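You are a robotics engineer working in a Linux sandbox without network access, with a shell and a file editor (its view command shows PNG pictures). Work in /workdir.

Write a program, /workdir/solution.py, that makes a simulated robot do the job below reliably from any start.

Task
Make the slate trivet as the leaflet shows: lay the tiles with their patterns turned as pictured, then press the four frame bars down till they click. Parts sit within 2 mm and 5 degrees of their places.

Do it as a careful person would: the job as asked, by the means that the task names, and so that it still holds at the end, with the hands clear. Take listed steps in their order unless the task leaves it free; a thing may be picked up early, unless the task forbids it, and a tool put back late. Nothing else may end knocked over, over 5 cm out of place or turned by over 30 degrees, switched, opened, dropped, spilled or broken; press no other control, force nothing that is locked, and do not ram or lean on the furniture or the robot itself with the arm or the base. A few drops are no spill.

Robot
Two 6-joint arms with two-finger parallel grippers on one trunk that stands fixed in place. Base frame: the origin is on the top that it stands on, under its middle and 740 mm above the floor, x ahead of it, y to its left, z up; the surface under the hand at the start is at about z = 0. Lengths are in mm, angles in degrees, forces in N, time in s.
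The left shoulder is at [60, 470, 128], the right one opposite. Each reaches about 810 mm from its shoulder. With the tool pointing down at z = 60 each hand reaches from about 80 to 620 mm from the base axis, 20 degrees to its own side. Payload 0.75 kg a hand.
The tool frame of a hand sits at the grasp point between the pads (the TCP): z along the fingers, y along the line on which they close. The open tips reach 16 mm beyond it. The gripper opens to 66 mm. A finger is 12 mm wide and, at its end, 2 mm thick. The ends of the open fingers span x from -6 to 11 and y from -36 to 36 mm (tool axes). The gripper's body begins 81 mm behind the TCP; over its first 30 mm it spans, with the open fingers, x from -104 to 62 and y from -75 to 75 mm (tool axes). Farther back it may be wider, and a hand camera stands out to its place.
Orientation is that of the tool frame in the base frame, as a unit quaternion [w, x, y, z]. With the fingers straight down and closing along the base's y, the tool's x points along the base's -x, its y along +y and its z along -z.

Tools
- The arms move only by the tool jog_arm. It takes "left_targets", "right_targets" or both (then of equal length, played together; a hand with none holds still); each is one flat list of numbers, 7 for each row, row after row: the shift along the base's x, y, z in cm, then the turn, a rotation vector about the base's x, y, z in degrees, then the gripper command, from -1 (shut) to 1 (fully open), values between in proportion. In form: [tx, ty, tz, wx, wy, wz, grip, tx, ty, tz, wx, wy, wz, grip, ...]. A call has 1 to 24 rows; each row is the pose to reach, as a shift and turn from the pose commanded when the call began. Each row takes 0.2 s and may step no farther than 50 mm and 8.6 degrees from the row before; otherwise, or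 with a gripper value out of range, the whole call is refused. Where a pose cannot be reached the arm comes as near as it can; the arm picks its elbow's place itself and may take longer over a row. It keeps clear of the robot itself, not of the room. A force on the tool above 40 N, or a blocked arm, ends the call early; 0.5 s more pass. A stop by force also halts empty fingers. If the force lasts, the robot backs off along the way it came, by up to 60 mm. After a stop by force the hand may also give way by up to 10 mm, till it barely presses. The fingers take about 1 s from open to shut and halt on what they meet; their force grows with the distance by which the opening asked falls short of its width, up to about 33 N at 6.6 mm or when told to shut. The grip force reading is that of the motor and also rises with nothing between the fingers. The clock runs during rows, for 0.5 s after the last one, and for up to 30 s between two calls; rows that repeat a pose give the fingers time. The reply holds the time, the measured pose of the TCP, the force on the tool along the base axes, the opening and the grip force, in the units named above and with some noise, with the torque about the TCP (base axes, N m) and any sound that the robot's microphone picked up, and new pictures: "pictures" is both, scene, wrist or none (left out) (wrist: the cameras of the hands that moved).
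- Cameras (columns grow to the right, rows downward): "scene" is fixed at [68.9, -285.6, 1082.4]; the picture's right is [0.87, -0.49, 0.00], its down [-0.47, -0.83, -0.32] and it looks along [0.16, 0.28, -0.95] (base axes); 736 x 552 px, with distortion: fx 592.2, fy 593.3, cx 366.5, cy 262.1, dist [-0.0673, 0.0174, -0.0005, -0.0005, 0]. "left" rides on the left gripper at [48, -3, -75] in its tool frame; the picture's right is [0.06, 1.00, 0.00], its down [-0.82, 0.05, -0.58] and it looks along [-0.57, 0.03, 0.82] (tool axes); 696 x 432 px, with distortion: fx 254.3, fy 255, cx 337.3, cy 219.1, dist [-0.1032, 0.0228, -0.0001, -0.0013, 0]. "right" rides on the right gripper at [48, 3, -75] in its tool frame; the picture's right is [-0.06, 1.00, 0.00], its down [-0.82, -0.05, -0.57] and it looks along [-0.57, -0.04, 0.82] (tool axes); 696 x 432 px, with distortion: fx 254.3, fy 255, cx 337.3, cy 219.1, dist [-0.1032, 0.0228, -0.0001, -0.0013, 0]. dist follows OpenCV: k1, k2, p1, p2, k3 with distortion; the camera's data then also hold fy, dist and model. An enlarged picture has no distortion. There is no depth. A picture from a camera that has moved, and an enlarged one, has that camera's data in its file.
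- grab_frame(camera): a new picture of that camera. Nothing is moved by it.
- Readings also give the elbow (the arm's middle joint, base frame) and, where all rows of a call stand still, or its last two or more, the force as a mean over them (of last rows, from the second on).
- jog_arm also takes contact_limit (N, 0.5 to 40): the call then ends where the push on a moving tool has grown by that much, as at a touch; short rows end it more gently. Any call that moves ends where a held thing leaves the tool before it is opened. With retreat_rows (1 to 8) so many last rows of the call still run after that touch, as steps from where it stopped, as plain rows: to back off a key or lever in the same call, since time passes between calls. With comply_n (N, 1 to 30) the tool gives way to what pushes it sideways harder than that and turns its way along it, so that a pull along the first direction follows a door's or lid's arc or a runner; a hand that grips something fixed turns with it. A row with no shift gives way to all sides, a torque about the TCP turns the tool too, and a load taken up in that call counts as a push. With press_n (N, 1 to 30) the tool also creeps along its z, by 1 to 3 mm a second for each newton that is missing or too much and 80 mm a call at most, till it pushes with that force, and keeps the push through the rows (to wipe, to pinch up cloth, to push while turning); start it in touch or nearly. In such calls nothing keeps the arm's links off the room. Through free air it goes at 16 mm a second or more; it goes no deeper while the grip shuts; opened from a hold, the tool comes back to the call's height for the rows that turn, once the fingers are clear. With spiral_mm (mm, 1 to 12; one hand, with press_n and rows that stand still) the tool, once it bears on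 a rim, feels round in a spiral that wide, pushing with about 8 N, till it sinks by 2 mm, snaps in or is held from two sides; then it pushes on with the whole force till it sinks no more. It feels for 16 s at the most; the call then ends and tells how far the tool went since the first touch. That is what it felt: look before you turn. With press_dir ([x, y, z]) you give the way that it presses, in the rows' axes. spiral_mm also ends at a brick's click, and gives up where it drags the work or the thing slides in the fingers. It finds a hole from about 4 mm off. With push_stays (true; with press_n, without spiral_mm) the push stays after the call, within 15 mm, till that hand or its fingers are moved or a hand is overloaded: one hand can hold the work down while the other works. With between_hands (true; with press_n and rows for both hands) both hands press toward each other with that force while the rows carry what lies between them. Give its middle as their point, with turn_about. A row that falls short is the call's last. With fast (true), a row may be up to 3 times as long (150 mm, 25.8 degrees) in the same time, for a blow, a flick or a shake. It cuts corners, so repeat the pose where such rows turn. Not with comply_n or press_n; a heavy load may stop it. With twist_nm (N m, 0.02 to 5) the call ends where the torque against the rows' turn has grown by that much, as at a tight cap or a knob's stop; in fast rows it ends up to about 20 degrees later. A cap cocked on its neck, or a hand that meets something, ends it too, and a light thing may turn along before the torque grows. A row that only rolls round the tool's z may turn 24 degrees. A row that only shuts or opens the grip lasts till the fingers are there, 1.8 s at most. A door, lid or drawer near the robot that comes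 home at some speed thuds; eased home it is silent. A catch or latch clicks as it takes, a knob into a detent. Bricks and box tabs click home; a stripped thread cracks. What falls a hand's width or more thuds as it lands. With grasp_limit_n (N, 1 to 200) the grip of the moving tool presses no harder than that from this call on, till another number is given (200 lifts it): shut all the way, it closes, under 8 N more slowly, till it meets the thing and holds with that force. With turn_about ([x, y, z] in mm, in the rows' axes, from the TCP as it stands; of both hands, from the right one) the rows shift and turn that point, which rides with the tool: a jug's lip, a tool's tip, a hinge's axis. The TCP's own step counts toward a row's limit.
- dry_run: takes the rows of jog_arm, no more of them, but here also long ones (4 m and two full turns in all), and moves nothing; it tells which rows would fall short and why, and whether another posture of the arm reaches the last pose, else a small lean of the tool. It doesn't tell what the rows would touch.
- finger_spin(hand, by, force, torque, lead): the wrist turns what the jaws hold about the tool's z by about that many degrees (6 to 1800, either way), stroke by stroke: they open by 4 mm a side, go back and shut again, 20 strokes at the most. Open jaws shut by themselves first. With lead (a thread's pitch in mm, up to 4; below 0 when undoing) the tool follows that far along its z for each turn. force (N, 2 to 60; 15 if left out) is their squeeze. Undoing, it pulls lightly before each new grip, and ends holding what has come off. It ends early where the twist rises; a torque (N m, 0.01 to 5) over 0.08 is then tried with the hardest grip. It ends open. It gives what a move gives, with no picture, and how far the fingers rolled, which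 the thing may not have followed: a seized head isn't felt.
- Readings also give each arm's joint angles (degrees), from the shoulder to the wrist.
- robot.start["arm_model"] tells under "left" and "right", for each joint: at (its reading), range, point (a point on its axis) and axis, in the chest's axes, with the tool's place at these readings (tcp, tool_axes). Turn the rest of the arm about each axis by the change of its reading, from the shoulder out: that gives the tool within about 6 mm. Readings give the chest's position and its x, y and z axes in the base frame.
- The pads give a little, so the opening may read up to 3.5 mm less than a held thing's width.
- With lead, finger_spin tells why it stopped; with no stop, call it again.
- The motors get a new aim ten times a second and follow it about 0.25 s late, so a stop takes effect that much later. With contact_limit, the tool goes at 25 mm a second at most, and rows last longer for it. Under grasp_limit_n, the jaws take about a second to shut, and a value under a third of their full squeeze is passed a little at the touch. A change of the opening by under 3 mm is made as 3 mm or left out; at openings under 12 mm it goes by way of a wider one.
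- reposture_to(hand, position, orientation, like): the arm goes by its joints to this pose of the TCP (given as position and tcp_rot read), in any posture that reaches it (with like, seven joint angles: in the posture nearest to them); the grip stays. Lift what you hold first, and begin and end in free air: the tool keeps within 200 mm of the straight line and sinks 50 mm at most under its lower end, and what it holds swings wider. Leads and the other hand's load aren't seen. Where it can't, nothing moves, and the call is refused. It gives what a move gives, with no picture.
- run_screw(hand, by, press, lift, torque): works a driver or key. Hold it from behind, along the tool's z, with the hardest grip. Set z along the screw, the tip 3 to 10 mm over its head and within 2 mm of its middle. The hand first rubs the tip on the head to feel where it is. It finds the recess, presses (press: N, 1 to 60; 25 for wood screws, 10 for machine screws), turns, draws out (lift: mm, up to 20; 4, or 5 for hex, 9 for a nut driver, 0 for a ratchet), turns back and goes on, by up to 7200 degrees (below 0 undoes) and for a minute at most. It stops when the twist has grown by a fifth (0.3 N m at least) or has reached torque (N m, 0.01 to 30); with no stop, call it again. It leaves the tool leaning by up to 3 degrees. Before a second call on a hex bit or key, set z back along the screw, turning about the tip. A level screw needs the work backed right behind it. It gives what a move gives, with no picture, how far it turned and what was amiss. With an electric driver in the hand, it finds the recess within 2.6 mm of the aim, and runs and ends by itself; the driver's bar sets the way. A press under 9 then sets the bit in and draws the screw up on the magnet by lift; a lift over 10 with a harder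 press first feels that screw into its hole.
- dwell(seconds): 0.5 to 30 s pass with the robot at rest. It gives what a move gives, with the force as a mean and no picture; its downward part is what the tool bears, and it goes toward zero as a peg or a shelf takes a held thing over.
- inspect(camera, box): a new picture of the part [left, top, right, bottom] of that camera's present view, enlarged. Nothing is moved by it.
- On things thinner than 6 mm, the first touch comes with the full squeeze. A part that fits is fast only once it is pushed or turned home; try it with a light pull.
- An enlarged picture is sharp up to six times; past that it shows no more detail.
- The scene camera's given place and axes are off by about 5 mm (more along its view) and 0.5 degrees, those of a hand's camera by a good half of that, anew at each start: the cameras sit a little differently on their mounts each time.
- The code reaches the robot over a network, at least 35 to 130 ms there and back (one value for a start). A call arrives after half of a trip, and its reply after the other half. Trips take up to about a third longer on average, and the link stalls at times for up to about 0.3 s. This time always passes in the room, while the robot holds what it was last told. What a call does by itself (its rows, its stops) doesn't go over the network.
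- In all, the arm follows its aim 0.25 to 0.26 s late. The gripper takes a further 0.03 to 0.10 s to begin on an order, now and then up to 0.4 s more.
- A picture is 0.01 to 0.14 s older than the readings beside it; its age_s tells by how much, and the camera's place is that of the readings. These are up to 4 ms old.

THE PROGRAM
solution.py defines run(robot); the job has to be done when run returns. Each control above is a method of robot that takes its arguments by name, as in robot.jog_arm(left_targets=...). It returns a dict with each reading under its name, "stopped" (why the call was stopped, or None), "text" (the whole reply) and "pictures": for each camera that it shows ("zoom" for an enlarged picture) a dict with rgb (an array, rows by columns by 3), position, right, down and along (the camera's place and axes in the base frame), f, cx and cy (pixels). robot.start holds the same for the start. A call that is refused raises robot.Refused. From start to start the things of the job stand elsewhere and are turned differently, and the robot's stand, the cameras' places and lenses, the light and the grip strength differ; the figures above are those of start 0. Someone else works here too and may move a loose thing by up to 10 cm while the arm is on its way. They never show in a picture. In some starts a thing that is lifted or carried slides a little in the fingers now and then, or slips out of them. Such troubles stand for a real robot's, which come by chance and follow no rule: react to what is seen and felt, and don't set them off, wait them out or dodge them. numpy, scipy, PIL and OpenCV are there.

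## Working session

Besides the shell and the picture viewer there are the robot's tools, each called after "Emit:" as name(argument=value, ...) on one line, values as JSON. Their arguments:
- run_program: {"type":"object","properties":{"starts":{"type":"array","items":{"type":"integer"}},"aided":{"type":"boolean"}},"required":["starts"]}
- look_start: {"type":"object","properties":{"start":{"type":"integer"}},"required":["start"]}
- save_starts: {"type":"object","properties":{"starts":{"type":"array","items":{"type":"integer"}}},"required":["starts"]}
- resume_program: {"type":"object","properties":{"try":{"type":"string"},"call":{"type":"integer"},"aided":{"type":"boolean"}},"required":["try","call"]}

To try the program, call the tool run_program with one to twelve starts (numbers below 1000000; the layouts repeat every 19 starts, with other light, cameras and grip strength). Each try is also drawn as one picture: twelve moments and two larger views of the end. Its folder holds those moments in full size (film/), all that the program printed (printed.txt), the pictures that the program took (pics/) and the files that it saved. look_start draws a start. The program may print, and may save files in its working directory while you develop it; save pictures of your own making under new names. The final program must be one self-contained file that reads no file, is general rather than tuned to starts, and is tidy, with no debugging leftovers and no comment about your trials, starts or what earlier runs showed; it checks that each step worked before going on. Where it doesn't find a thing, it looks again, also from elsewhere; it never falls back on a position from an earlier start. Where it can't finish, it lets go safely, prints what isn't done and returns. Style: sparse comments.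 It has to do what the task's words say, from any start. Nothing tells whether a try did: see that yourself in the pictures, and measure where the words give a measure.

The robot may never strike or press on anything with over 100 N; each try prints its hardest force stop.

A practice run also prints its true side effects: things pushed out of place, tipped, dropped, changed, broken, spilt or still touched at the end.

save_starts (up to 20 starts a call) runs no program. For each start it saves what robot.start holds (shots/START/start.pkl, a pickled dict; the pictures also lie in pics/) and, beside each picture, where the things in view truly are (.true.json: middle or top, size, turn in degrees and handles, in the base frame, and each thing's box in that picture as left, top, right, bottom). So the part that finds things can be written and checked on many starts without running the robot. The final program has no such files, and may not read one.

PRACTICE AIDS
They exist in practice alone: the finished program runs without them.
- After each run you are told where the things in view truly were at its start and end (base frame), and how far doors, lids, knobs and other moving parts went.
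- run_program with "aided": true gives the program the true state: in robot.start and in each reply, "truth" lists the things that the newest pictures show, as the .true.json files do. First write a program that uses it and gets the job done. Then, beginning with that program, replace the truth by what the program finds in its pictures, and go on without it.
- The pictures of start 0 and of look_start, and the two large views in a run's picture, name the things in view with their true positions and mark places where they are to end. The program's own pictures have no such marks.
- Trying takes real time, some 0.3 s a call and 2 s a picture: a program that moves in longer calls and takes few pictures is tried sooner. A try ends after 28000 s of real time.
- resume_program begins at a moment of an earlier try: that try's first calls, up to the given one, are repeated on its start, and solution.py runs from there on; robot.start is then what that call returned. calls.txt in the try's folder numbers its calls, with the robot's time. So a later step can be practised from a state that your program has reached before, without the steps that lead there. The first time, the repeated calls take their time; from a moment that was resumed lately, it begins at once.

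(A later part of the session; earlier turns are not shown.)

```bash
cd /workdir/dev; cat p6.py; sed -n 1,360p p7.py
```

```text
# ---------------------------------------------------------------- planning

def box_distance(points, T, size):
    beyond = abs(apply(inv(T), points)) - np.asarray(size) / 2
    return length(np.maximum(beyond, 0)) + np.minimum(beyond.max(-1), 0)


def filled(low, high, step):
    axes = [np.linspace(a, b, int((b - a) / step) + 2) for a, b in zip(low, high)]
    return np.array(list(itertools.product(*axes)))


GRIPPER = np.vstack([filled((-60, -75, 97), (108, 75, 130), 26), filled((-80, -25, 78), (-40, 25, 130), 30),
                     filled((-60, -50, 160), (115, 50, 200), 45)])


def hand_points(opening):
    finger = [(x, y, z) for z in (0, 3, 6, 10, 15, 22, 32, 44, 57)
              for x in (-6 - 0.21 * z, 0, 6 + 0.26 * z) for y in (0.05 * z, 2 + 0.415 * z)]
    finger = np.vstack([finger, KNUCKLE]) + Y * opening / 2
    return np.vstack([finger, finger * (1, -1, 1), GRIPPER])


def clearance(points, robot, parts):
    """How far the points stay from the furniture, the robot, the base and these parts."""
    own = apply(inv(robot), points)
    x, y, z = points.T
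    mat = shifted(*MAT.mean(0), TABLE_TOP), (*(MAT[1] - MAT[0]), 2 * (MAT_TOP - TABLE_TOP))
    pegs = length(points[:, None, :2] - PEG_FEET[:, :2]).min(1) - PEG_RADIUS
    gaps = [z - TABLE_TOP, box_distance(points, *mat), np.maximum(pegs, z - PEG_TOP),
            box_distance(points, shifted(z=MAT_TOP), (*(BASE + 16), -2 * MAT_TOP)),
            length(own[:, :2]) - np.where(own[:, 2] < 80, 58, 36),
            length(abs(own[:, :2]) - (60, 470)) - np.where(own[:, 2] < 25, 115, 90),
            np.maximum.reduce([0.87 * (132 + 0.55 * z - x), abs(y) - 226, z - 290])]
    return min(gap.min() for gap in gaps + [box_distance(points, *part.box()) for part in parts])


def resting(part):
    """The part's pose, raised to where it does not sink into the mat or the table."""
    points = apply(part.T, filled(-part.size / 2, part.size / 2, 12))
    on_mat = ((points[:, :2] > MAT[0] + 8) & (points[:, :2] < MAT[1] - 8)).all(1)
    return shifted(z=max(0, (np.where(on_mat, MAT_TOP, TABLE_TOP) - points[:, 2]).max() - 0.5)) @ part.T


class Place:
    """Where a part belongs, and the turns about the vertical with which it looks the same."""

    def __init__(self, kind, x, y, yaw, turns):
        self.kind, self.part, self.checked = kind, None, False
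        self.T = pose(Z * yaw, (x, y, SIZES[kind][2] / 2))
        self.poses = [self.T @ pose(Z * turn) for turn in range(0, 360, 360 // turns)]

    def nearest(self, T):
        return min(self.poses, key=lambda P: abs(wrap(heading(P) - heading(T))))

    def has_about(self, part):
        """Whether the part lies so nearly in place that fingertips can slide it there."""
        turn, shift = gap(self.nearest(part.T), part.T)
        return part.kind == self.kind and length(turn) < 25 and length(shift[:2]) < 20

    def distance(self, part):
        return box_distance(apply(self.T, filled(-SIZES[self.kind] / 2, SIZES[self.kind] / 2, 9)), *part.box()).min()


def leaflet():
    """The places, in the order of the leaflet's steps."""
    return ([Place("sun", 0, s * PITCH / 2, -90 * s, 1) for s in (-1, 1)]
            + [Place("rust", a * PITCH, b * PITCH / 2, 0, 4) for a, b in SIGNS]
            + [Place("gray", 0, s * 1.5 * PITCH, 0, 4) for s in (-1, 1)]
            + [Place("corner", a * PITCH, b * 1.5 * PITCH, np.degrees(np.arctan2(-b, -a)) - 45, 1)
               for a, b in SIGNS]
            + [Place("short", 0, s * PEGS["short"][1], 0, 2) for s in (-1, 1)]
            + [Place("long", s * PEGS["long"][0], 0, 90, 2) for s in (-1, 1)])


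def grasps(part):
    """(cost, hand pose in the part's frame) for each way to hold it."""
    height, upright = part.size[2], np.eye(4)
    if part.on_its_side():
        height, upright = part.size[1], pose(X * -90 * np.sign(part.T[2, 1]))
    if part.kind in HOLES:
        # A hole right under the camera tells best how the bar lies in the hand.
        best, end = 38 - HOLES[part.kind], part.size[0] / 2
        offsets = [(0, best), (2, -best), (1, 0)]
        offsets += [(cost, s * (end - short)) for cost, short in ((8, 26), (11, 11)) for s in (-1, 1)]
        yaws, steepest, depth = (0, 180), 30, 6.0
    else:
        offsets = [(0, 0), (0.6, -6), (0.6, 6)]
        yaws, steepest, depth = (0, 90, 180, 270), 50, 5.0
    return [(cost + (pitch / 13) ** 2 + 0.2 * (pitch < 0),
             upright @ pose(Z * yaw) @ pose(Y * pitch, (offset, 0, height / 2 - depth + abs(pitch) / 20)))
            for yaw in yaws for cost, offset in offsets for pitch in range(-steepest, steepest + 1, 10)]


def setting_down(part, spot, grasp):
    """The pose in which to let the part go at a spot: tipped, where the hand would lean too far."""
    if part.on_its_side():
        T = spot @ pose(X * 44 * np.sign(part.T[2, 1]))
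    else:
        T = spot @ pose(unit(np.cross(grasp[:3, 2], Z)) * max(0, lean(grasp) - 30))
    return shifted(z=MAT_TOP - apply(T, CORNERS * part.size)[:, 2].min()) @ T


def strain(arm, T):
    """What it costs to work at T with this arm: little in a bent posture, infinite out of reach."""
    key = tuple(np.round(T[:3] * (300, 300, 300, 1)).ravel())
    if key not in arm.strains:
        q, above = arm.solve(T), arm.solve(shifted(z=32) @ T)
        forearm = np.linspace(arm.pivots[1], apply(inv(arm.placed()) @ T, 100 * Z), 20)
        arm.strains[key] = np.inf if q is None or above is None or length(forearm[:, :2]).min() < 95 else (
            (max(0, 56 - above[2]) / 12) ** 2 + (max(0, abs(q[5]) - 150) / 10) ** 2)
    return arm.strains[key]


def route(arm, start, T, points, parts, height):
    """Joints from start up to a height, across and down to T, clear of everything; or None."""
    def raised(P, q=None):
        for z in (height, height - 8, height - 14):
            joints = arm.solve(shifted(z=max(0, z - P[2, 3])) @ P, q)
            if joints is not None:
                return joints
        return None

    end, first, last = arm.solve(T), raised(arm.hand(start), start), raised(T)
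    if end is None or last is None:
        return None
    first = start if first is None else first

    def room(q):
        return clearance(apply(arm.hand(q), points), arm.placed(), parts)

    least = min(2, room(first) - 1)
    detours = [[]]
    for x, y, z in ((-50, 170, height), (-100, 60, height), (-110, 280, height), (-70, 220, 130)):
        turned = [arm.hand(first), arm.hand(last)]
        for P in turned:
            P[:3, 3] = x, arm.sign * y, z
        detours.append([arm.solve(P) for P in turned])
    for detour in detours:
        if any(q is None for q in detour):
            continue
        stops = [first, *detour, last]
        across = [q for a, b in zip(stops, stops[1:]) for q in arm.line(a, b)]
        if all(room(q) > least for q in across):
            return arm.line(start, first, 12) + across + arm.line(last, end, 15)
    return None


# ---------------------------------------------------------------- the job

AHEAD, CLOSE = (180, 0, 516, 210), (150, 20, 530, 257)
WIDE, WIDEST = (110, 0, 570, 287), (70, 0, 610, 337)
QUARTERS = np.arange(0, 360, 90)
PATIENCE = 8

Plan = namedtuple("Plan", "cost part arm grasp opening place target")


def cheapest(plans):
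    return sorted(plans, key=lambda plan: plan[0])


class Job:
    def __init__(self, robot):
        self.robot = robot
        self.arms = [Arm(robot, side) for side in ("left", "right")]
        self.places, self.parts = leaflet(), []
        self.active, self.busy, self.held, self.in_hand = None, None, None, None
        self.failed, self.setbacks, self.surveys, self.clicks = [], Counter(), 0, 0

    # ------------------------------------------------------------ getting about

    def others(self, part=None):
        return [other for other in self.parts if other is not part and other is not self.held]

    def nearest_arm(self, T):
        return min(self.arms, key=lambda arm: length(T[:3, 3] - arm.shoulder()) - 60 * (arm is self.active))

    def outline(self, arm, part=None, in_hand=None):
        points = hand_points(arm.opening)
        if part is not None:
            points = np.vstack([points, apply(in_hand, filled(-part.size / 2, part.size / 2, 14))])
        return points

    def travel(self, arm, T, within=4.0):
        if self.active is not arm:
            self.park()
        self.active = arm
        points = self.outline(arm, self.held, self.in_hand)
        way = route(arm, arm.q, T, points, self.others(), 36 if self.held else 50)
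        if way is None:
            raise Trouble("there is no clear way")
        arm.follow(way)
        if length(gap(arm.hand(), T)[1]) > within:
            arm.go(T, within)

    def park(self):
        if self.active:
            self.travel(self.active, self.active.placed() @ self.active.rest, 25)
        self.active = None

    def pose_over(self, arm, spot, yaws):
        """The easiest pose with the fingertips at this spot on the trivet."""
        poses = []
        for yaw, pitch in itertools.product(yaws, (0, -10, 10, -20, 20)):
            T = pose(Z * yaw, spot) @ pose(Y * pitch)
            poses.append((strain(arm, T) + (pitch / 13) ** 2 + abs(wrap(yaw - heading(arm.hand()))) / 90, T))
        for cost, T in cheapest(poses):
            if cost < np.inf and clearance(apply(shifted(z=14) @ T, hand_points(OPEN)), arm.placed(), []) > 2:
                return T
        raise Trouble("a spot on the base is out of reach")

    # ------------------------------------------------------------ looking

    def sight_base(self, arm, view, doubt=(0.5, 0.5, 0.5, 1.5, 1.5, 1.5), tries=100):
        """Fits the base in a hand's picture and learns from it; gives the base as the arm sees it."""
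        boxes = [(inv(view.pose) @ part.T, part.size) for part in self.parts]
        laid = [part for part in self.parts if part.place]
        found = fit(view, inv(view.pose), lambda eye: trivet_edges(laid, eye), doubt,
                    arm.hand(view.q)[:3, 3], boxes, tries)
        say("  base", round(found.support, 2), found.pieces, np.r_[gap(arm.hand(view.q), inv(found.T) @ inv(arm.eye))], found.spread)  # DEV
        if found.support < 0.7 or found.pieces < 11:
            return None
        arm.learn(view, found)
        return view.pose @ found.T

    def base_view(self, arm, view):
        """The view, placed by the base itself where that shows."""
        base = self.sight_base(arm, view)
        if base is not None:
            view.pose = inv(base) @ view.pose
        return view

    def calibrate(self, arm):
        arm.sightings = []
        for x, y, z, yaw, pitch in ((-25, 50, 120, 0, 0), (-50, 60, 150, 0, -10), (0, 90, 70, -90, -15),
                                    (-50, 40, 70, -170, 0), (-30, 50, 60, 20, 15), (-30, 80, 70, -130, -20),
                                    (-60, 90, 60, -30, -15), (-70, 70, 80, -60, 0)):
            T = pose(Z * yaw * arm.sign, (x, y * arm.sign, z)) @ pose(Y * pitch)
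            if len(arm.sightings) < 5 and arm.solve(T) is not None:
                self.travel(arm, T, 10)
                doubt = np.repeat((1.5, 5) if arm.sightings else (3.5, 12), 3)
                self.sight_base(arm, arm.look(AHEAD), doubt, 300 if arm.sightings else 900)
        say("errors", arm.errors, arm.placed()[:3, 3])  # DEV
        return len(arm.sightings) >= 3

    def base_guesses(self):
        """Where the base may stand: by the scene camera first, then by the hands' cameras."""
        yield spot_base(View(self.robot.start["pictures"]["scene"]))
        self.park()
        yield spot_base(View(self.robot.grab_frame(camera="scene")["pictures"]["scene"]))
        for arm, x in itertools.product(self.arms, (270, 220)):
            self.park()
            arm.go(arm.placed() @ shifted(x, arm.sign * 120, 330), 20)
            self.active, view = arm, arm.look()
            view.pose = view.given
            yield spot_base(view)

    def set_up(self):
        tag("finger")  # DEV
        for arm in self.arms:
            arm.set_grip(OPEN)
            for _ in range(4):
                if arm.find_fingers():
                    break
                arm.go(shifted(-15, arm.sign * 45, 0) @ arm.hand(), 10)
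        tag("calib")  # DEV
        for arm in self.arms:
            arm.go(arm.placed() @ arm.rest, 25, step=35)
        for base in self.base_guesses():
            if base is not None:
                for arm in self.arms:
                    arm.stand, arm.errors = inv(base), 0 * arm.errors
                if all(self.calibrate(arm) for arm in self.arms):
                    return
        raise Trouble("the base was not found")

    def lacking(self):
        return Counter(place.kind for place in self.places) - Counter(part.kind for part in self.parts)

    def survey(self):
        """Looks over the whole table, each time from elsewhere, for the parts that are not in place."""
        tag("survey")  # DEV
        views, yaw = [], (0, 25, -20)[self.surveys % 3]
        self.surveys += 1
        for arm in sorted(self.arms, key=lambda arm: arm is not self.active):
            arm.set_grip(OPEN)
            for x, pitch in ((235, 16), (240, 0), (320, 0), (350, -14)):
                T = shifted(x, arm.sign * (240 - yaw), 250) @ pose(Z * yaw * arm.sign) @ pose(Y * pitch)
                self.travel(arm, arm.placed() @ T, 15)
                views += [arm.look((20, 0, 360, 212)), arm.look((320, 0, 660, 212))]
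        self.parts = [part for part in self.parts if part.place]
        self.parts += parts_in(views, arm.placed(), self.parts)
        for view in views:  # glare hides a part from one side only
            if self.lacking():
                self.parts += [part for part in parts_in([view], arm.placed(), self.parts) if part.kind in self.lacking()]
        say("survey", len(self.parts), self.lacking())  # DEV

    def look_over(self, arm, xy, height, yaws, box=WIDE):
        """A picture of xy from about above it, with the first of these headings that can be had."""
        arm.grip = OPEN
        for back, pitch, yaw in itertools.product((0, 40, 80), (0, -15), yaws):
            aim = pose(Z * yaw, (*xy, 0)) @ pose(Y * pitch) @ shifted(10 - 0.12 * height - back, 0, height)
            if arm.solve(aim) is None or clearance(apply(aim, hand_points(OPEN)), arm.placed(), []) < 5:
                continue
            try:
                self.travel(arm, aim, 10)
            except Trouble:
                continue
            return arm.look(box)
        raise Trouble("there is no place to look from")

    def look_around(self, arm, kind, xy):
        """Looks from two sides for a part of this kind, near xy, that is not known yet."""
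        tag("again")  # DEV
        for height, turn in ((150, 0), (210, 180)):
            yaws = [-arm.sign * (turn + more) for more in (0, 45, 90, -45)]
            view = self.look_over(arm, xy, height, yaws, WIDEST)
            found = [new for new in parts_in([view], arm.placed(), self.parts) if new.kind == kind]
            if not found and self.busy and (abs(xy) < BASE / 2 + 50).all():
                found = filter(None, [part_on_trivet(self.base_view(arm, view), kind, self.parts)])
            for new in sorted(found, key=lambda new: -new.score):
                say("found again", kind, new.T[:3, 3], new.T[:2, 3] - xy, round(lean(new.T)), round(new.score))  # DEV
                return new
        return None

    def find_again(self, arm, part):
        self.parts.remove(part)
        new = self.look_around(arm, part.kind, part.T[:2, 3])
        if new:
            part.T = new.T
            self.parts.append(part)

    def confirm(self, view, part, doubt):
        """Refines a part's pose from the view; False if it is not there."""
        found = measure(view, part.kind, part.T, doubt, self.others(part))
        say("  part", part.kind, round(found.support, 2), found.pieces, np.r_[gap(part.T, found.T)], found.spread)  # DEV
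        if found.support < 0.7 or found.pieces < 14:
            return False
        if part.kind not in HOLES:
            named = read_pattern(view, found.T)
            if named is None:
                return False
            part.kind, found.T = named
        part.T = found.T
        return True

    # ------------------------------------------------------------ choosing

    def neighbours(self, place, direction):
        """Whether a laid tile adjoins the place on this side."""
        beside = place.T[:3, 3] + PITCH * direction
        return any(other.part and length(other.T[:3, 3] - beside) < 20 for other in self.places[:12])

    def holds(self, part):
        """Plans, as yet without a goal, for taking the part where it lies."""
        found, lying, others = [], resting(part), self.others(part)
        for arm, (cost, grasp) in itertools.product(self.arms, grasps(part)):
            T = lying @ grasp
            if length(T[:3, 3] - arm.shoulder()) > 720 or strain(arm, T) == np.inf:
                continue
            cost += 0.5 * strain(arm, T) + 6 * sum(length(np.r_[gap(T, tried)]) < 25 for tried in self.failed)
            for spare, risk in ((11, 0), (6, 4)):
                opening = part.width(inv(grasp)) + spare
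                room = min(clearance(apply(shifted(z=up) @ T, hand_points(opening)), arm.placed(), others)
                           for up in (0, 12))
                if room > 1:
                    found.append(Plan(cost + risk + max(0, 3.5 - room), part, arm, grasp, opening, None, None))
                    break
        return cheapest(found)

    def fit_cost(self, arm, place, target, grasp):
        T = target @ grasp
        if lean(T) > 24 or abs(grasp[0, 3]) > 52 or strain(arm, T) == np.inf:
            return np.inf
        if clearance(apply(shifted(z=14) @ T, hand_points(54)), arm.placed(), []) < 2:
            return np.inf
        cost = strain(arm, T) + 0.5 * (arm is not self.active)
        if place.kind not in HOLES:
            jaws = np.round(T[:3, 1])
            cost += (0, 3, 30)[self.neighbours(place, jaws) + self.neighbours(place, -jaws)]
            tips = apply(T, [Y * 26, Y * -26])
            cost += 2 * (length(tips[:, None, :2] - PEG_FEET[:, :2]).min() < 12)
        return cost

    def options(self, part):
        """Plans that bring the part straight to a free place."""
        found = []
        places = [place for place in self.places if place.kind == part.kind and not place.part
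                  and all(other.place or place.distance(other) > 1 for other in self.others(part))]
        for hold, place in itertools.product(self.holds(part), places):
            for target in place.poses:
                way = length(target[:3, 3] - part.T[:3, 3]) / 250 + abs(wrap(heading(target) - heading(part.T))) / 300
                cost = hold.cost + way + self.fit_cost(hold.arm, place, target, hold.grasp)
                if cost < 40:
                    found.append(hold._replace(cost=cost, place=place, target=target))
        return cheapest(found)

    def free_spots(self, part):
        """Poses on the mat, well apart, where the part can be put down; the roomy and near ones first."""
        spots, chosen = [], []
        for x, y, yaw in itertools.product(range(-150, 51, 20), range(-320, 321, 20), (0, 90)):
            T = pose(Z * yaw, (x, y, MAT_TOP + part.size[2] / 2))
            points = apply(T, filled(-part.size / 2, part.size / 2, 14))
            if (points[:, :2] > MAT[0] + 8).all() and (points[:, :2] < MAT[1] - 8).all():
                boxes = [(np.eye(4), (*(BASE + 16), 60))] + [other.box() for other in self.others(part)]
                room = min(box_distance(points, *box).min() for box in boxes)
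                far = length(T[:3, 3] - (-100, 0, 0)) + length(T[:3, 3] - part.T[:3, 3])
                spots += [(far + 15 * max(0, 25 - room), T)] * int(room > 10)
        for _, T in cheapest(spots):
            if all(length(T[:3, 3] - other[:3, 3]) > 50 for other in chosen):
                chosen.append(T)
        return chosen

    def detours(self, part):
        """Plans that put the part down on the mat, from where it can be brought straight to a place."""
        holds, found, now = self.holds(part)[:20], [], part.T
        for spot in self.free_spots(part)[:12] if holds else ():
            part.T = spot
            onward = self.options(part)
            part.T = now
            for hold, turn in itertools.product(holds if onward else (), QUARTERS[::1 + (part.kind in HOLES)]):
                target = setting_down(part, spot @ pose(Z * turn), hold.grasp)
                T, arm = target @ hold.grasp, hold.arm
                cost = 6 + onward[0].cost + hold.cost + strain(arm, T) + abs(wrap(heading(target) - heading(now))) / 200
                if cost < np.inf and clearance(apply(T, hand_points(hold.opening)), arm.placed(), self.others(part)) > 2:
                    found.append(hold._replace(cost=cost, target=target))
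            if len(found) > 60:
                break
        return cheapest(found)

    def passable(self, plan, start=None):
        points = self.outline(plan.arm, plan.part, inv(plan.grasp))
        start = plan.arm.solve(resting(plan.part) @ plan.grasp) if start is None else start
        end = shifted(z=28) @ plan.target @ plan.grasp
        return route(plan.arm, start, end, points, self.others(plan.part), 36) is not None

    def choose(self, parts):
        """The best plan for one of these parts, or None."""
        plans = cheapest(plan for part in parts for plan in self.options(part)[:12])
        best = next(filter(self.passable, plans), None)
        if best is None or best.cost > 14:
            plans = [plan for part in parts for plan in self.detours(part)[:30]] + [best] * bool(best)
            best = next(filter(self.passable, cheapest(plans)), None)
        return best

    # ------------------------------------------------------------ taking and carrying

    def pick(self, plan):
        """Takes the part; False if it has to be chosen anew because it is not as it was thought to be."""
        tag("pick")  # DEV
        arm, part, grasp = plan.arm, plan.part, plan.grasp
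        kind, before, width = part.kind, part.T, part.width(inv(grasp))
        up = unit((part.T @ grasp)[:3, 2] * 0.3 + Z * 0.7)
        arm.grip = OPEN
        if kind in HOLES:
            yaws = sorted(heading(part.T) + QUARTERS[1::2], key=lambda yaw: abs(wrap(yaw + 40 * arm.sign)))
            view = self.look_over(arm, part.T[:2, 3], 105, yaws + [0, -90 * arm.sign], (130, 0, 550, 262))
            there = identify(view, [kind], part.T[:2, 3], heading(part.T), self.others(part))
            if there:
                part.T = min((there.T, there.T @ pose(Z * 180)), key=lambda T: length(gap(T, before)[0]))
        else:
            self.travel(arm, shifted(*up * 45) @ part.T @ grasp)
            there = self.confirm(arm.look(CLOSE), part, (4, 4, 4, 4, 4, 3))
        if there:
            turn, shift = gap(before, part.T)
            if part.kind != kind or length(turn) > 12 or length(shift) > 15:
                return False
            arm.grip = plan.opening
            self.travel(arm, shifted(*up * 18) @ part.T @ grasp, 2.5 if plan.opening > width + 8 else 1.2)
            there = self.confirm(arm.look(CLOSE), part, (1, 0.4, 1, 1, 1, 0.6) if kind in HOLES else (1.5,) * 6)
        if not there:
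            self.find_again(arm, part)
            return False
        T = part.T @ grasp
        self.failed.append(T)
        arm.go(shifted(*up) @ T, (2, 2, 1.5), rounds=3, step=6)
        if abs(gap(arm.hand(), T)[1] @ up) > 0.9:
            arm.go(T, (2, 2, 0.9), rounds=3)
        say("  grasp", np.r_[gap(T, arm.hand())], arm.force)  # DEV
        if length(gap(arm.hand(), T)[1]) > 4.5 or gap(T, arm.hand())[1] @ up > 3:
            raise Trouble("the fingers did not get down beside the part")
        arm.set_grip(width - 10)
        say("  width", arm.opening, np.r_[gap(T, arm.hand())], arm.force)  # DEV
        if not width - 5 < arm.opening < width + 1.5:
            raise Trouble("the part was not gripped")
        self.failed.pop()
        turn, shift = gap(inv(grasp), inv(arm.hand()) @ part.T)
        self.held, self.in_hand = part, about(inv(grasp)[:3, 3], turn * Y, shift * (X + Z)) @ inv(grasp)
        part.nudged = False
        return True

    def check_hold(self, arm, view):
        """Measures how the held part sits between the fingers, where it may have slid."""
        part, hand = self.held, arm.hand(view.q)
        into = inv(view.pose) @ hand
        for loose in (1, 3) if arm.opening > arm.grip + 3 else ():
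            doubt = np.array([0.4, 4 * loose, 0.4, 3 * loose, 0.4, 1.5 * loose])
            if abs(self.in_hand[1, 0]) > 0.7:
                doubt = doubt[[1, 0, 2, 4, 3, 5]]
            found = fit(view, into @ self.in_hand, lambda eye: part_edges(part.kind, eye), doubt,
                        inv(self.in_hand)[:3, 3])
            say("  hold", round(found.support, 2), found.pieces, np.r_[gap(self.in_hand, inv(into) @ found.T)], found.spread, arm.opening)  # DEV
            if found.support > 0.6:
                self.in_hand = inv(into) @ found.T
                part.T = hand @ self.in_hand
```

```bash
cd /workdir/dev; sed -n 361,702p p7.py; cat x1.py wrap.py logw.py state.py res.py lib.py
```

```text
                return
        raise Trouble("the part is not in the hand as it should be")

    def aim_held(self, arm, box):
        """Measures the held part and the base in one picture; gives the base as the arm sees it."""
        view = arm.look(box)
        self.check_hold(arm, view)
        base = self.sight_base(arm, view)
        return np.eye(4) if base is None else base

    def let_go(self, arm, spare, aside=np.zeros(3)):
        """Opens the fingers a little and lifts them clear."""
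        part, T = self.held, arm.hand()
        part.T = T @ self.in_hand
        self.held, arm.grip = None, part.width(self.in_hand) + spare
        arm.follow([arm.goal(shifted(*aside) @ T)] * 3)
        arm.go(shifted(*(aside + 14 * T[:3, 2])) @ T, 6, step=5)

    def put_down(self, arm, target):
        tag("down")  # DEV
        part = self.held
        self.travel(arm, shifted(z=28) @ target @ inv(self.in_hand))
        arm.go(shifted(z=5) @ target @ inv(self.in_hand), 2, step=8)
        arm.push(shifted(z=-2) @ target @ inv(self.in_hand))
        arm.relax()
        self.let_go(arm, 9)
        part.T = pose(Z * heading(part.T), (*part.T[:2, 3], MAT_TOP + part.size[2] / 2))

    def drag(self, arm, spot, turn, shift, way, opening):
        """Sets the fingertips on a spot of a part and slides it, on past the goal along the way."""
        tag("nudge")  # DEV
        T = self.pose_over(arm, spot, QUARTERS)
        arm.grip = opening
        self.travel(arm, shifted(z=20) @ T)
        arm.go(shifted(z=9) @ T, 3)
        arm.push(shifted(z=-2) @ T, -3 * Z, 5)
        say("  touch", np.r_[gap(T, arm.hand())], arm.force, shift, way)  # DEV
        goal = about(spot, turn * Z, shift * (X + Y)) @ arm.hand()
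        for force in (1, 3, 5):
            arm.push(shifted(*(2 * way - 3 * Z)) @ goal, force * way - 3 * Z, 3 + int(length(shift) / 4))
            say("  drag", np.r_[gap(goal, arm.hand())], arm.force)  # DEV
            if gap(goal, arm.hand())[1] @ way > 0.8:
                break
        arm.relax()
        arm.go(shifted(z=14) @ arm.hand(), 6, step=5)

    def disturb(self, place):
        """Marks the tiles round a place, where the fingers have worked, to be checked again."""
        for other in self.places[:12]:
            if other.part and place.distance(other.part) < 5.3:
                other.checked = False

    # ------------------------------------------------------------ tiles

    def lay_tile(self, arm, place, target):
        """Sets the tile's leading corner into the pocket and slides it home against the ribs."""
        tag("lay")  # DEV
        part, base, inward = self.held, np.eye(4), np.zeros(3)
        for axis in (X, Y):
            ahead, behind = self.neighbours(place, axis), self.neighbours(place, -axis)
            if not (ahead and behind):
                inward += axis * (ahead - behind or -np.sign(target[:3, 3] @ axis) or 1)
        tilted = about(target[:3, 3] - Z * TILE[2] / 2, 2.5 * np.cross(Z, inward)) @ target

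        def hand_at(shift):
            return base @ shifted(*shift) @ tilted @ inv(self.in_hand)

        def off():
            return gap(base @ target, arm.hand() @ self.in_hand)[1]

        def report(name):  # DEV
            say("  " + name, np.r_[gap(base @ target, arm.hand() @ self.in_hand)], arm.force)  # DEV

        self.travel(arm, hand_at(30 * Z - 2.5 * inward))
        base = self.aim_held(arm, CLOSE)
        arm.go(hand_at(16 * Z - 2.5 * inward), 2, step=8)
        base = self.aim_held(arm, CLOSE)
        arm.go(hand_at(8 * Z - 2.2 * inward), (1.2, 1.2, 2), step=4)
        say("  inward", inward); report("above")  # DEV
        for depth in (1, 4, 7):
            arm.push(hand_at(-depth * Z - 2.2 * inward), steps=5)
            report("down")  # DEV
            if off()[2] < 3.8:
                break
        down = -(depth + 1) * Z
        arm.push(hand_at(down + 2 * inward))
        report("slid")  # DEV
        outward = unit(target[:3, 3] - arm.shoulder())
        for short, axis in itertools.product((0.3, 1.0), sorted((X, Y), key=lambda axis: abs(axis @ outward))):
            way = axis * (inward @ axis)
            for force in (2, 4, 6):
                if off() @ way > -short:
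                    break
                arm.push(hand_at(off() * (X + Y - axis) + way + down), force * way)
                report(f"slid {way[:2]} {force}")  # DEV
        arm.relax()
        report("relaxed")  # DEV
        jaws = arm.hand()[:3, 1]
        self.let_go(arm, 5, -1.5 * jaws * (jaws @ inward))
        part.T = target

    def seated(self, arm, part, place):
        """Measures a tile on the base from two sides, and tells whether it lies flat in its pocket."""
        tag("check")  # DEV
        arm.grip, top = OPEN, CORNERS[1::2] * TILE
        yaws, normal, right = QUARTERS, 0, 0
        for _ in range(2):
            T = self.pose_over(arm, apply(part.T, Z * 10), yaws)
            self.travel(arm, shifted(z=30) @ T, 8)
            view = self.base_view(arm, arm.look(CLOSE))
            if not self.confirm(view, part, (2.5, 2.5, 2, 2, 2, 1.5)):
                raise Trouble("a laid tile is not to be seen")
            rays = unit(apply(part.T, top) - view.pose[:3, 3])
            across = np.eye(3) - rays[:, :, None] * rays[:, None]
            normal, right = normal + across, right + across @ view.pose[:3, 3]
            yaws = [yaw for yaw in yaws if abs(wrap(yaw - heading(T))) > 45]
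        corners = np.linalg.solve(normal, right[..., None])[..., 0]
        u, v = unit(top[:, :2].T @ corners)
        part.T = frame([u, v, np.cross(u, v)], corners.mean(0)) @ shifted(z=-TILE[2] / 2)
        turn, shift = gap(place.nearest(part.T), part.T)
        heights = apply(part.T, top)[:, 2] - TILE[2]
        say("SEAT", part.kind, place.T[:2, 3], turn, shift, heights)  # DEV
        if np.ptp(heights) > 1.9 or heights.mean() > 1.3 or abs(shift[:2]).max() > 1.5 or abs(turn[2]) > 3:
            return False
        part.T = shifted(*np.clip(shift, -0.8, 0.8) * (X + Y)) @ place.nearest(part.T) @ pose(Z * turn[2])
        return True

    def seat_tile(self, arm, part, place):
        for _ in range(5):
            if self.seated(arm, part, place):
                return
            turn, shift = gap(part.T, place.nearest(part.T))
            if not place.has_about(part):
                break
            downhill = part.T[:3, 2] / np.sin(np.radians(3.6))
            self.disturb(place)
            self.drag(arm, apply(part.T, Z * TILE[2] / 2), turn, shift, unit((shift + downhill) * (X + Y)), 16)
            part.T = place.nearest(part.T)
        raise Trouble("a tile does not settle in its pocket")

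    # ------------------------------------------------------------ bars

    def lay_bar(self, arm, place, target):
        """Lines the bar's holes up over the pegs and lowers it on to them."""
        tag("lay")  # DEV
        part, base = self.held, np.eye(4)
        holes = np.array([X, -X]) * HOLES[part.kind] - Z * part.size[2] / 2

        def hand_at(height):
            return base @ shifted(z=height) @ target @ inv(self.in_hand)

        def off():
            return apply(inv(base) @ arm.hand() @ self.in_hand, holes) - apply(target, holes)

        self.travel(arm, hand_at(30))
        base = self.aim_held(arm, WIDE)
        for _ in range(3):
            arm.go(hand_at(20), (1.5, 1.5, 3), step=8)
            base = self.aim_held(arm, WIDE)
            say("  above", off().ravel())  # DEV
            arm.push(hand_at(14))
            say("  over", off().ravel(), arm.force)  # DEV
            if length(off()[:, :2]).max() > 1.3:
                continue
            for height in (4, 0):
                if off()[:, 2].max() > 7:
                    arm.push(hand_at(height), steps=4)
                    say("  down", off().ravel(), arm.force)  # DEV
            if off()[:, 2].max() < 7:
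                break
            arm.relax()
        else:
            arm.push(hand_at(3), steps=4)
        arm.relax()
        jaws = arm.hand()[:3, 1]
        self.let_go(arm, 5, jaws * np.sign(jaws @ target[:3, 3]))
        part.T = shifted(z=2) @ target

    def hole_errors(self, arm, part, place):
        """Looks how far each hole of a bar on the base is from being home on its peg."""
        tag("check")  # DEV
        now = heading(arm.hand())
        yaws = sorted(heading(place.T) + QUARTERS[1::2], key=lambda yaw: abs(wrap(yaw - now)))
        view = self.base_view(arm, self.look_over(arm, place.T[:2, 3], 85, yaws + [now]))
        if not self.confirm(view, part, (3, 2, 1, 2, 2, 4)):
            raise Trouble("a laid bar is not to be seen")
        holes = np.array([X, -X]) * HOLES[part.kind]
        say("PEGS", part.kind, (apply(part.T, holes) - apply(place.nearest(part.T), holes)).ravel())  # DEV
        return apply(part.T, holes) - apply(place.nearest(part.T), holes)

    def clicked(self):
        return sum(arm.clicks for arm in self.arms) > self.clicks

    def press_bar(self, arm, place, along):
        """Presses on the bar with the shut fingers, harder each time, until it clicks."""
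        tag("press")  # DEV
        T = self.pose_over(arm, apply(place.T, (along, 0, SIZES[place.kind][2] / 2)), QUARTERS)
        arm.grip = 0
        self.travel(arm, shifted(z=22) @ T)
        arm.go(shifted(z=10) @ T, 2)
        for force in (2, 6, 10, 14):
            arm.push(T, -Z * force)
            say("  press", force, np.r_[gap(T, arm.hand())], arm.force, self.clicked())  # DEV
            if self.clicked() and force > 2 or length(arm.force) > 30 or length(gap(T, arm.hand())[1][:2]) > 6:
                break
        arm.relax()
        arm.go(shifted(z=22) @ T, 8)

    def seat_bar(self, arm, part, place):
        """Slides any end that rests on its peg into line, then presses the bar home."""
        spots = [0.0, 0.8, -0.8]
        for _ in range(8):
            off = self.hole_errors(arm, part, place)
            end = off[:, 2].argmax()
            if off[end, 2] > 6 and place.has_about(part):
                spot = apply(part.T, ((1 - 2 * end) * (HOLES[part.kind] - 10), 0, part.size[2] / 2))
                self.drag(arm, spot, 0, -off[end], unit(-off[end] * (X + Y)), 0)
                part.T = shifted(z=4) @ place.nearest(part.T)
            elif length(off[:, :2]).max() > 2.5:
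                break
            elif self.clicked() and len(spots) < 3:
                self.clicks = sum(arm.clicks for arm in self.arms)
                part.T = place.nearest(part.T)
                return True
            elif spots:
                self.press_bar(arm, place, spots.pop(0) * HOLES[part.kind])
            else:
                return False
        raise Trouble("a bar is not on its pegs")

    # ------------------------------------------------------------ the whole

    def settle(self, arm, part, place):
        """Sees a part that lies at its place right home."""
        self.busy, part.nudged = part, True
        part.place = place.part = None
        if part.kind in HOLES:
            place.checked = self.seat_bar(arm, part, place)
        else:
            self.seat_tile(arm, part, place)
            place.checked = True
        part.place, place.part = place, part

    def step(self, kind):
        """Brings one part of this kind nearer to its place."""
        loose = [part for part in self.parts if part.kind == kind and not part.place]
        if not loose:
            return self.search(kind)
        for part, place in itertools.product(loose, self.places):
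            if not place.part and place.has_about(part) and not (part.nudged and self.choose([part])):
                return self.settle(self.nearest_arm(place.T), part, place)
        astray = [part for part in loose if (abs(part.T[:2, 3]) < BASE / 2).all()]
        plan = astray and self.choose(astray) or self.choose(loose)
        if plan is None:
            self.survey()
            raise Trouble(f"no {kind} piece can be reached")
        say("TAKE", kind, plan.arm.side, round(plan.cost, 1), plan.part.T[:3, 3], round(lean(plan.part.T)), "grasp", turn_of(plan.grasp), plan.grasp[:3, 3], plan.opening, "to", plan.target[:3, 3], bool(plan.place))  # DEV
        self.busy = plan.part
        if not self.pick(plan):
            self.setbacks[kind] += 0.3
        elif plan.place is None:
            self.setbacks[kind] += 0.3
            self.put_down(plan.arm, plan.target)
        else:
            self.disturb(plan.place)
            (self.lay_bar if kind in HOLES else self.lay_tile)(plan.arm, plan.place, plan.target)
            self.settle(plan.arm, plan.part, plan.place)

    def search(self, kind):
        self.setbacks[kind] += 1.5
        self.survey()
        if all(part.place for part in self.parts if part.kind == kind):
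            self.busy = True
            self.parts += filter(None, [self.look_around(self.active, kind, np.zeros(2))])

    def free_hand(self):
        """Gets the working hand empty and up, putting down on the mat what it still holds."""
        tag("recover")  # DEV
        arm, part = self.active, self.held
        arm.relax()
        if part and arm.opening > arm.grip + 3:
            grasp = inv(self.in_hand)
            targets = [setting_down(part, spot @ pose(Z * turn), grasp)
                       for spot in self.free_spots(part) for turn in (0, 180)]
            for target in sorted(targets, key=lambda T: length(np.r_[gap(T @ grasp, arm.hand())])):
                plan = Plan(strain(arm, target @ grasp), part, arm, grasp, 0, None, target)
                if plan.cost < 10 and self.passable(plan, arm.q):
                    return self.put_down(arm, target)
        if part:
            part.T, self.held = arm.hand() @ self.in_hand, None
        if arm.hand()[2, 3] < 30:
            arm.set_grip(arm.opening + 5)
            arm.go(shifted(z=32 - arm.hand()[2, 3]) @ arm.hand(), 8, step=8)

    def recover(self):
        """Frees the hand after a mishap and looks where the part has got to."""
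        if self.active:
            self.free_hand()
            if self.busy in self.parts and not self.busy.place:
                self.find_again(self.active, self.busy)

    def attempt(self, action, *arguments):
        try:
            action(*arguments)
            return True
        except (Trouble, self.robot.Refused) as trouble:
            print(f"Setback: {trouble}.")
            say("TROUBLE", trouble)  # DEV
            return False

    def next_action(self):
        """The tiles, a look at those that may have been disturbed, the bars, and such a look again."""
        kinds = [place.kind for place in self.places if not place.part and self.setbacks[place.kind] < PATIENCE]
        tiles = [kind for kind in kinds if kind not in HOLES]
        doubtful = [place for place in self.places[:12] if place.part and not place.checked]
        if doubtful and not tiles and not (kinds and any(place.part for place in self.places[12:])):
            hand = (self.active or self.arms[0]).hand()
            place = min(doubtful, key=lambda place: length(gap(place.T, hand)[1]))
            return place.kind, self.settle, self.nearest_arm(place.T), place.part, place
        if kinds:
            kind = min(tiles or kinds, key=lambda kind: self.setbacks[kind] > PATIENCE / 2)
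            return kind, self.step, kind
        return None

    def work(self):
        if self.attempt(self.set_up):
            self.attempt(self.survey)
            for kind, *action in itertools.islice(iter(self.next_action, None), 120):
                self.busy = None
                if not self.attempt(*action):
                    self.setbacks[kind] += 1
                    any(self.attempt(self.recover) for _ in range(3))
        self.attempt(self.park)
        for place in self.places:
            if not (place.part and place.checked):
                name = f"{place.kind} {'bar' if place.kind in HOLES else 'tile'}"
                print(f"Not done: the {name} at {place.T[:2, 3]} is not known to be home.")
        say("END")  # DEV


def run(robot):
    Job(robot).work()

def experiment(j):
    arm=j.active;part=j.held
    place=min([p for p in j.places if p.kind==part.kind],key=lambda p:length(p.T[:3,3]-part.T[:3,3]));target=place.nearest(part.T)
    holes = np.array([X, -X]) * HOLES[part.kind] - Z * part.size[2] / 2
    holes=holes[np.argsort(abs(apply(j.in_hand,holes)[:,0]+38))]
    pegs=apply(target,holes);axis=np.cross(Z,unit(pegs[0]-pegs[1]))*np.degrees(9/length(pegs[0]-pegs[1]))
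    base=np.eye(4)
    def hand_at(h,tilt=1,yaw=0,aside=np.zeros(3)): return base@about(pegs[0],tilt*axis+yaw*Z,aside+Z*h)@target@inv(j.in_hand)
    def off(): return apply(inv(base) @ arm.hand() @ j.in_hand, holes) - pegs
    radial=unit((pegs[0]-arm.shoulder())*(X+Y));tang=np.cross(Z,radial)
    def f(): o=off()[0];return f'({o@radial:.1f} {o@tang:.1f} {o[2]:.1f})'
    rng=np.random.default_rng(0)
    for n in range(8):
        arm.go(hand_at(27),3,step=8)
        base=j.aim_held(arm,WIDE);s=f()
        arm.push(hand_at(21));s+=f()
        for h in (17,13.5):
            arm.ease(hand_at(h));s+=f()
        for k in range(2):
            if length(off()[0,:2])>0.6: arm.ease(hand_at(13));s+='+'+f()
        arm.push(hand_at(5),steps=4);s+=' > '+f()+f' {arm.force[2]:.0f}N'
        for k in range(3):
            if off()[0,2]<8: break
            last=arm.aim-arm.bias-arm.slack
            way=[arm.goal(hand_at(4,aside=radial*a*1.5+tang*(0,1.5,-1.5)[k])) for a in (1,1,-1,-1,1,1,-1,-1,0)]
            arm.follow(way,touching=True);s+=' ~ '+f()+f' {arm.force[2]:.0f}N'
        print(s);arm.relax()
        arm.go(shifted(z=14)@arm.hand(),6,step=5)

np.set_printoptions(precision=2,suppress=True,linewidth=170)
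_look=Arm.look
def _look2(self,*a,**k):
    v=_look(self,*a,**k);rb=self.robot;v.index=len(rb.log)-1
    rb.notes.append(dict(index=v.index,side=self.side,pose=v.pose.copy(),eye=self.eye.copy(),opening=self.opening,q=v.q,tag=getattr(rb,'tag',None) if 'tag' in rb.__dict__ else None,placed=self.placed()))
    return v
Arm.look=_look2
def run(robot):
    global RB
    RB=rb=Log(robot)
    try:
        if 'RESUME' in globals():
            import base64
            rb.base=RESUME_CALL
            rb.job=j=set_state(pickle.loads(base64.b64decode(RESUME)),rb)
            if 'experiment' in globals(): experiment(j)
            else:
                j.set_up=lambda:None
                first=[1];sv=j.survey
                def survey(*a,**k):
                    if first: first.pop()
                    else: sv(*a,**k)
                j.survey=survey
                j.work()
        else:
            rb.job=j=Job(rb)
            if 'experiment' in globals(): experiment(j)
            else: j.work()
    finally: rb.save()
def say(*a):
    with open('say.txt','a') as f: print(f"[{len(RB.log)-1+RB.base}]",*a,file=f)
def tag(t): RB.tag=t
import pickle
class Log:
    def __init__(s,robot):
        s.r=robot; s.start=robot.start; s.Refused=robot.Refused; s.log=[('start',{},s.strip(robot.start))]; s.last=robot.start; s.notes=[]; s.job=None; s.states={}; s.base=0
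    def strip(s,r):
        d={k:v for k,v in r.items() if k!='pictures'}
        d['pictures']={c:{k:v for k,v in p.items() if k!='rgb'} for c,p in (r.get('pictures') or {}).items()}
        return d
    def snap(s):
        if s.job:
            st=get_state(s.job);st['rest']={k:v for k,v in st['rest'].items() if k not in('set_up','survey')}
            s.states[len(s.log)-1+s.base]=st
    def __getattr__(s,n):
        f=getattr(s.r,n)
        def g(**k):
            s.snap()
            r=f(**k); s.log.append((n,k,s.strip(r)))
            if 'left_position' in r: s.last=r
            return r
        return g
    def save(s):
        s.snap()
        for n in('log','notes','states'): pickle.dump(getattr(s,n),open(n+'.pkl','wb'))
import pickle,copy
def get_state(j):
    ix=lambda L,x: next((i for i,y in enumerate(L) if y is x),None)
    return copy.deepcopy(dict(arms=[{k:v for k,v in a.__dict__.items() if k not in('robot','strains')} for a in j.arms],
      parts=[dict({k:v for k,v in p.__dict__.items() if k!='place'},place=ix(j.places,p.place)) for p in j.parts],
      checked=[p.checked for p in j.places],active=ix(j.arms,j.active),held=ix(j.parts,j.held),in_hand=j.in_hand,
      rest={k:v for k,v in j.__dict__.items() if k not in('robot','arms','parts','places','active','held','in_hand','set_up','survey','busy')}))
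def set_state(s,robot,fresh=None):
    j=Job.__new__(Job);j.robot=robot;j.places=leaflet();j.arms=[];j.parts=[]
    for d in s['arms']:
        a=Arm.__new__(Arm);a.__dict__.update(d);a.robot=robot;a.strains={};a.rest=shifted(270,a.sign*430,220);j.arms.append(a)
    for d in s['parts']:
        p=Part(d['kind'],d['T']);p.__dict__.update(d)
        if d['place'] is not None: p.place=j.places[d['place']];p.place.part=p
        j.parts.append(p)
    for p,c in zip(j.places,s.get('checked',[False]*16)): p.checked=c
    j.active=None if s['active'] is None else j.arms[s['active']]
    j.held=None if s['held'] is None else j.parts[s['held']];j.in_hand=s['in_hand'];j.busy,j.failed,j.surveys,j.setbacks,j.clicks=None,[],0,Counter(),0;j.__dict__.update(s['rest'])
    return j
import sys,glob,pickle,base64
d='/workdir/runs/'+sys.argv[1];s=pickle.load(open(d+'/states.pkl','rb'))[int(sys.argv[2])]
open('/workdir/dev/R.py','w').write(f'\nRESUME_CALL={sys.argv[2]}\nRESUME={base64.b64encode(pickle.dumps(s))!r}\n');print(d)
from util import *
for f in ('p1','p2','p3','p4','p5','p6','p7','state'):
    if os.path.exists(f'/workdir/dev/{f}.py'): exec(compile(open(f'/workdir/dev/{f}.py').read(),f+'.py','exec'))
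def show(v,f,rgb=None):
    a=np.clip(v.rgb,0,255).astype(np.uint8).copy() if rgb is None else rgb
    if not hasattr(f,'dbg'): return a
    pieces,near=f.dbg[0],f.dbg[6]
    for uv,n in zip(v.pixels(apply(f.T,pieces[:,:3])),near):
        cv2.circle(a,(int(uv[0]*16),int(uv[1]*16)),20,(0,0,255) if n>.15 else (255,0,0),-1,cv2.LINE_AA,4)
    return a
class Fake:
    def __init__(s,i): s.start=pickle.load(open(f'/workdir/shots/{i}/start.pkl','rb'))
def truth(i):
    t={}
    for f in glob.glob(f'/workdir/shots/{i%19}/pics/*.true.json'):
        for a in json.load(open(f))['things']: t[(a['name'],tuple(a['centre']))]=a
    return list(t.values())
def views(run,want=None):
    run=run if os.path.isdir(run) else glob.glob(f'/workdir/runs/{int(run):03d}_*')[0]
    F={f[0]:f for f in frames(run)};out=[]
    for n in pickle.load(open(run+'/notes.pkl','rb')):
        if not isinstance(n,dict) or 'index' not in n: continue
        tag=n['tag'][0] if isinstance(n['tag'],tuple) else n['tag']
        if want and tag not in want: continue
        f=F[n['index']];v=View(pic(list(f[4].values())[0]));v.pose=n['pose'];v.q=n['q'];v.n=n;v.file=list(f[4].values())[0]
        for g in finger_shapes(n['opening']): v.cover(apply(inv(n['eye']),g),0.012*v.focal[0])
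        out.append(v)
    return out
def half(a,k=2): return cv2.resize(np.clip(a,0,255).astype(np.uint8),None,fx=1/k,fy=1/k,interpolation=cv2.INTER_AREA)
NAMES={'corner tile':'corner','rust tile':'rust','gray tile':'gray','half sun tile':'sun','long frame bar':'long','short frame bar':'short'}
def say(*a): print(*a)
def tag(t): pass
```

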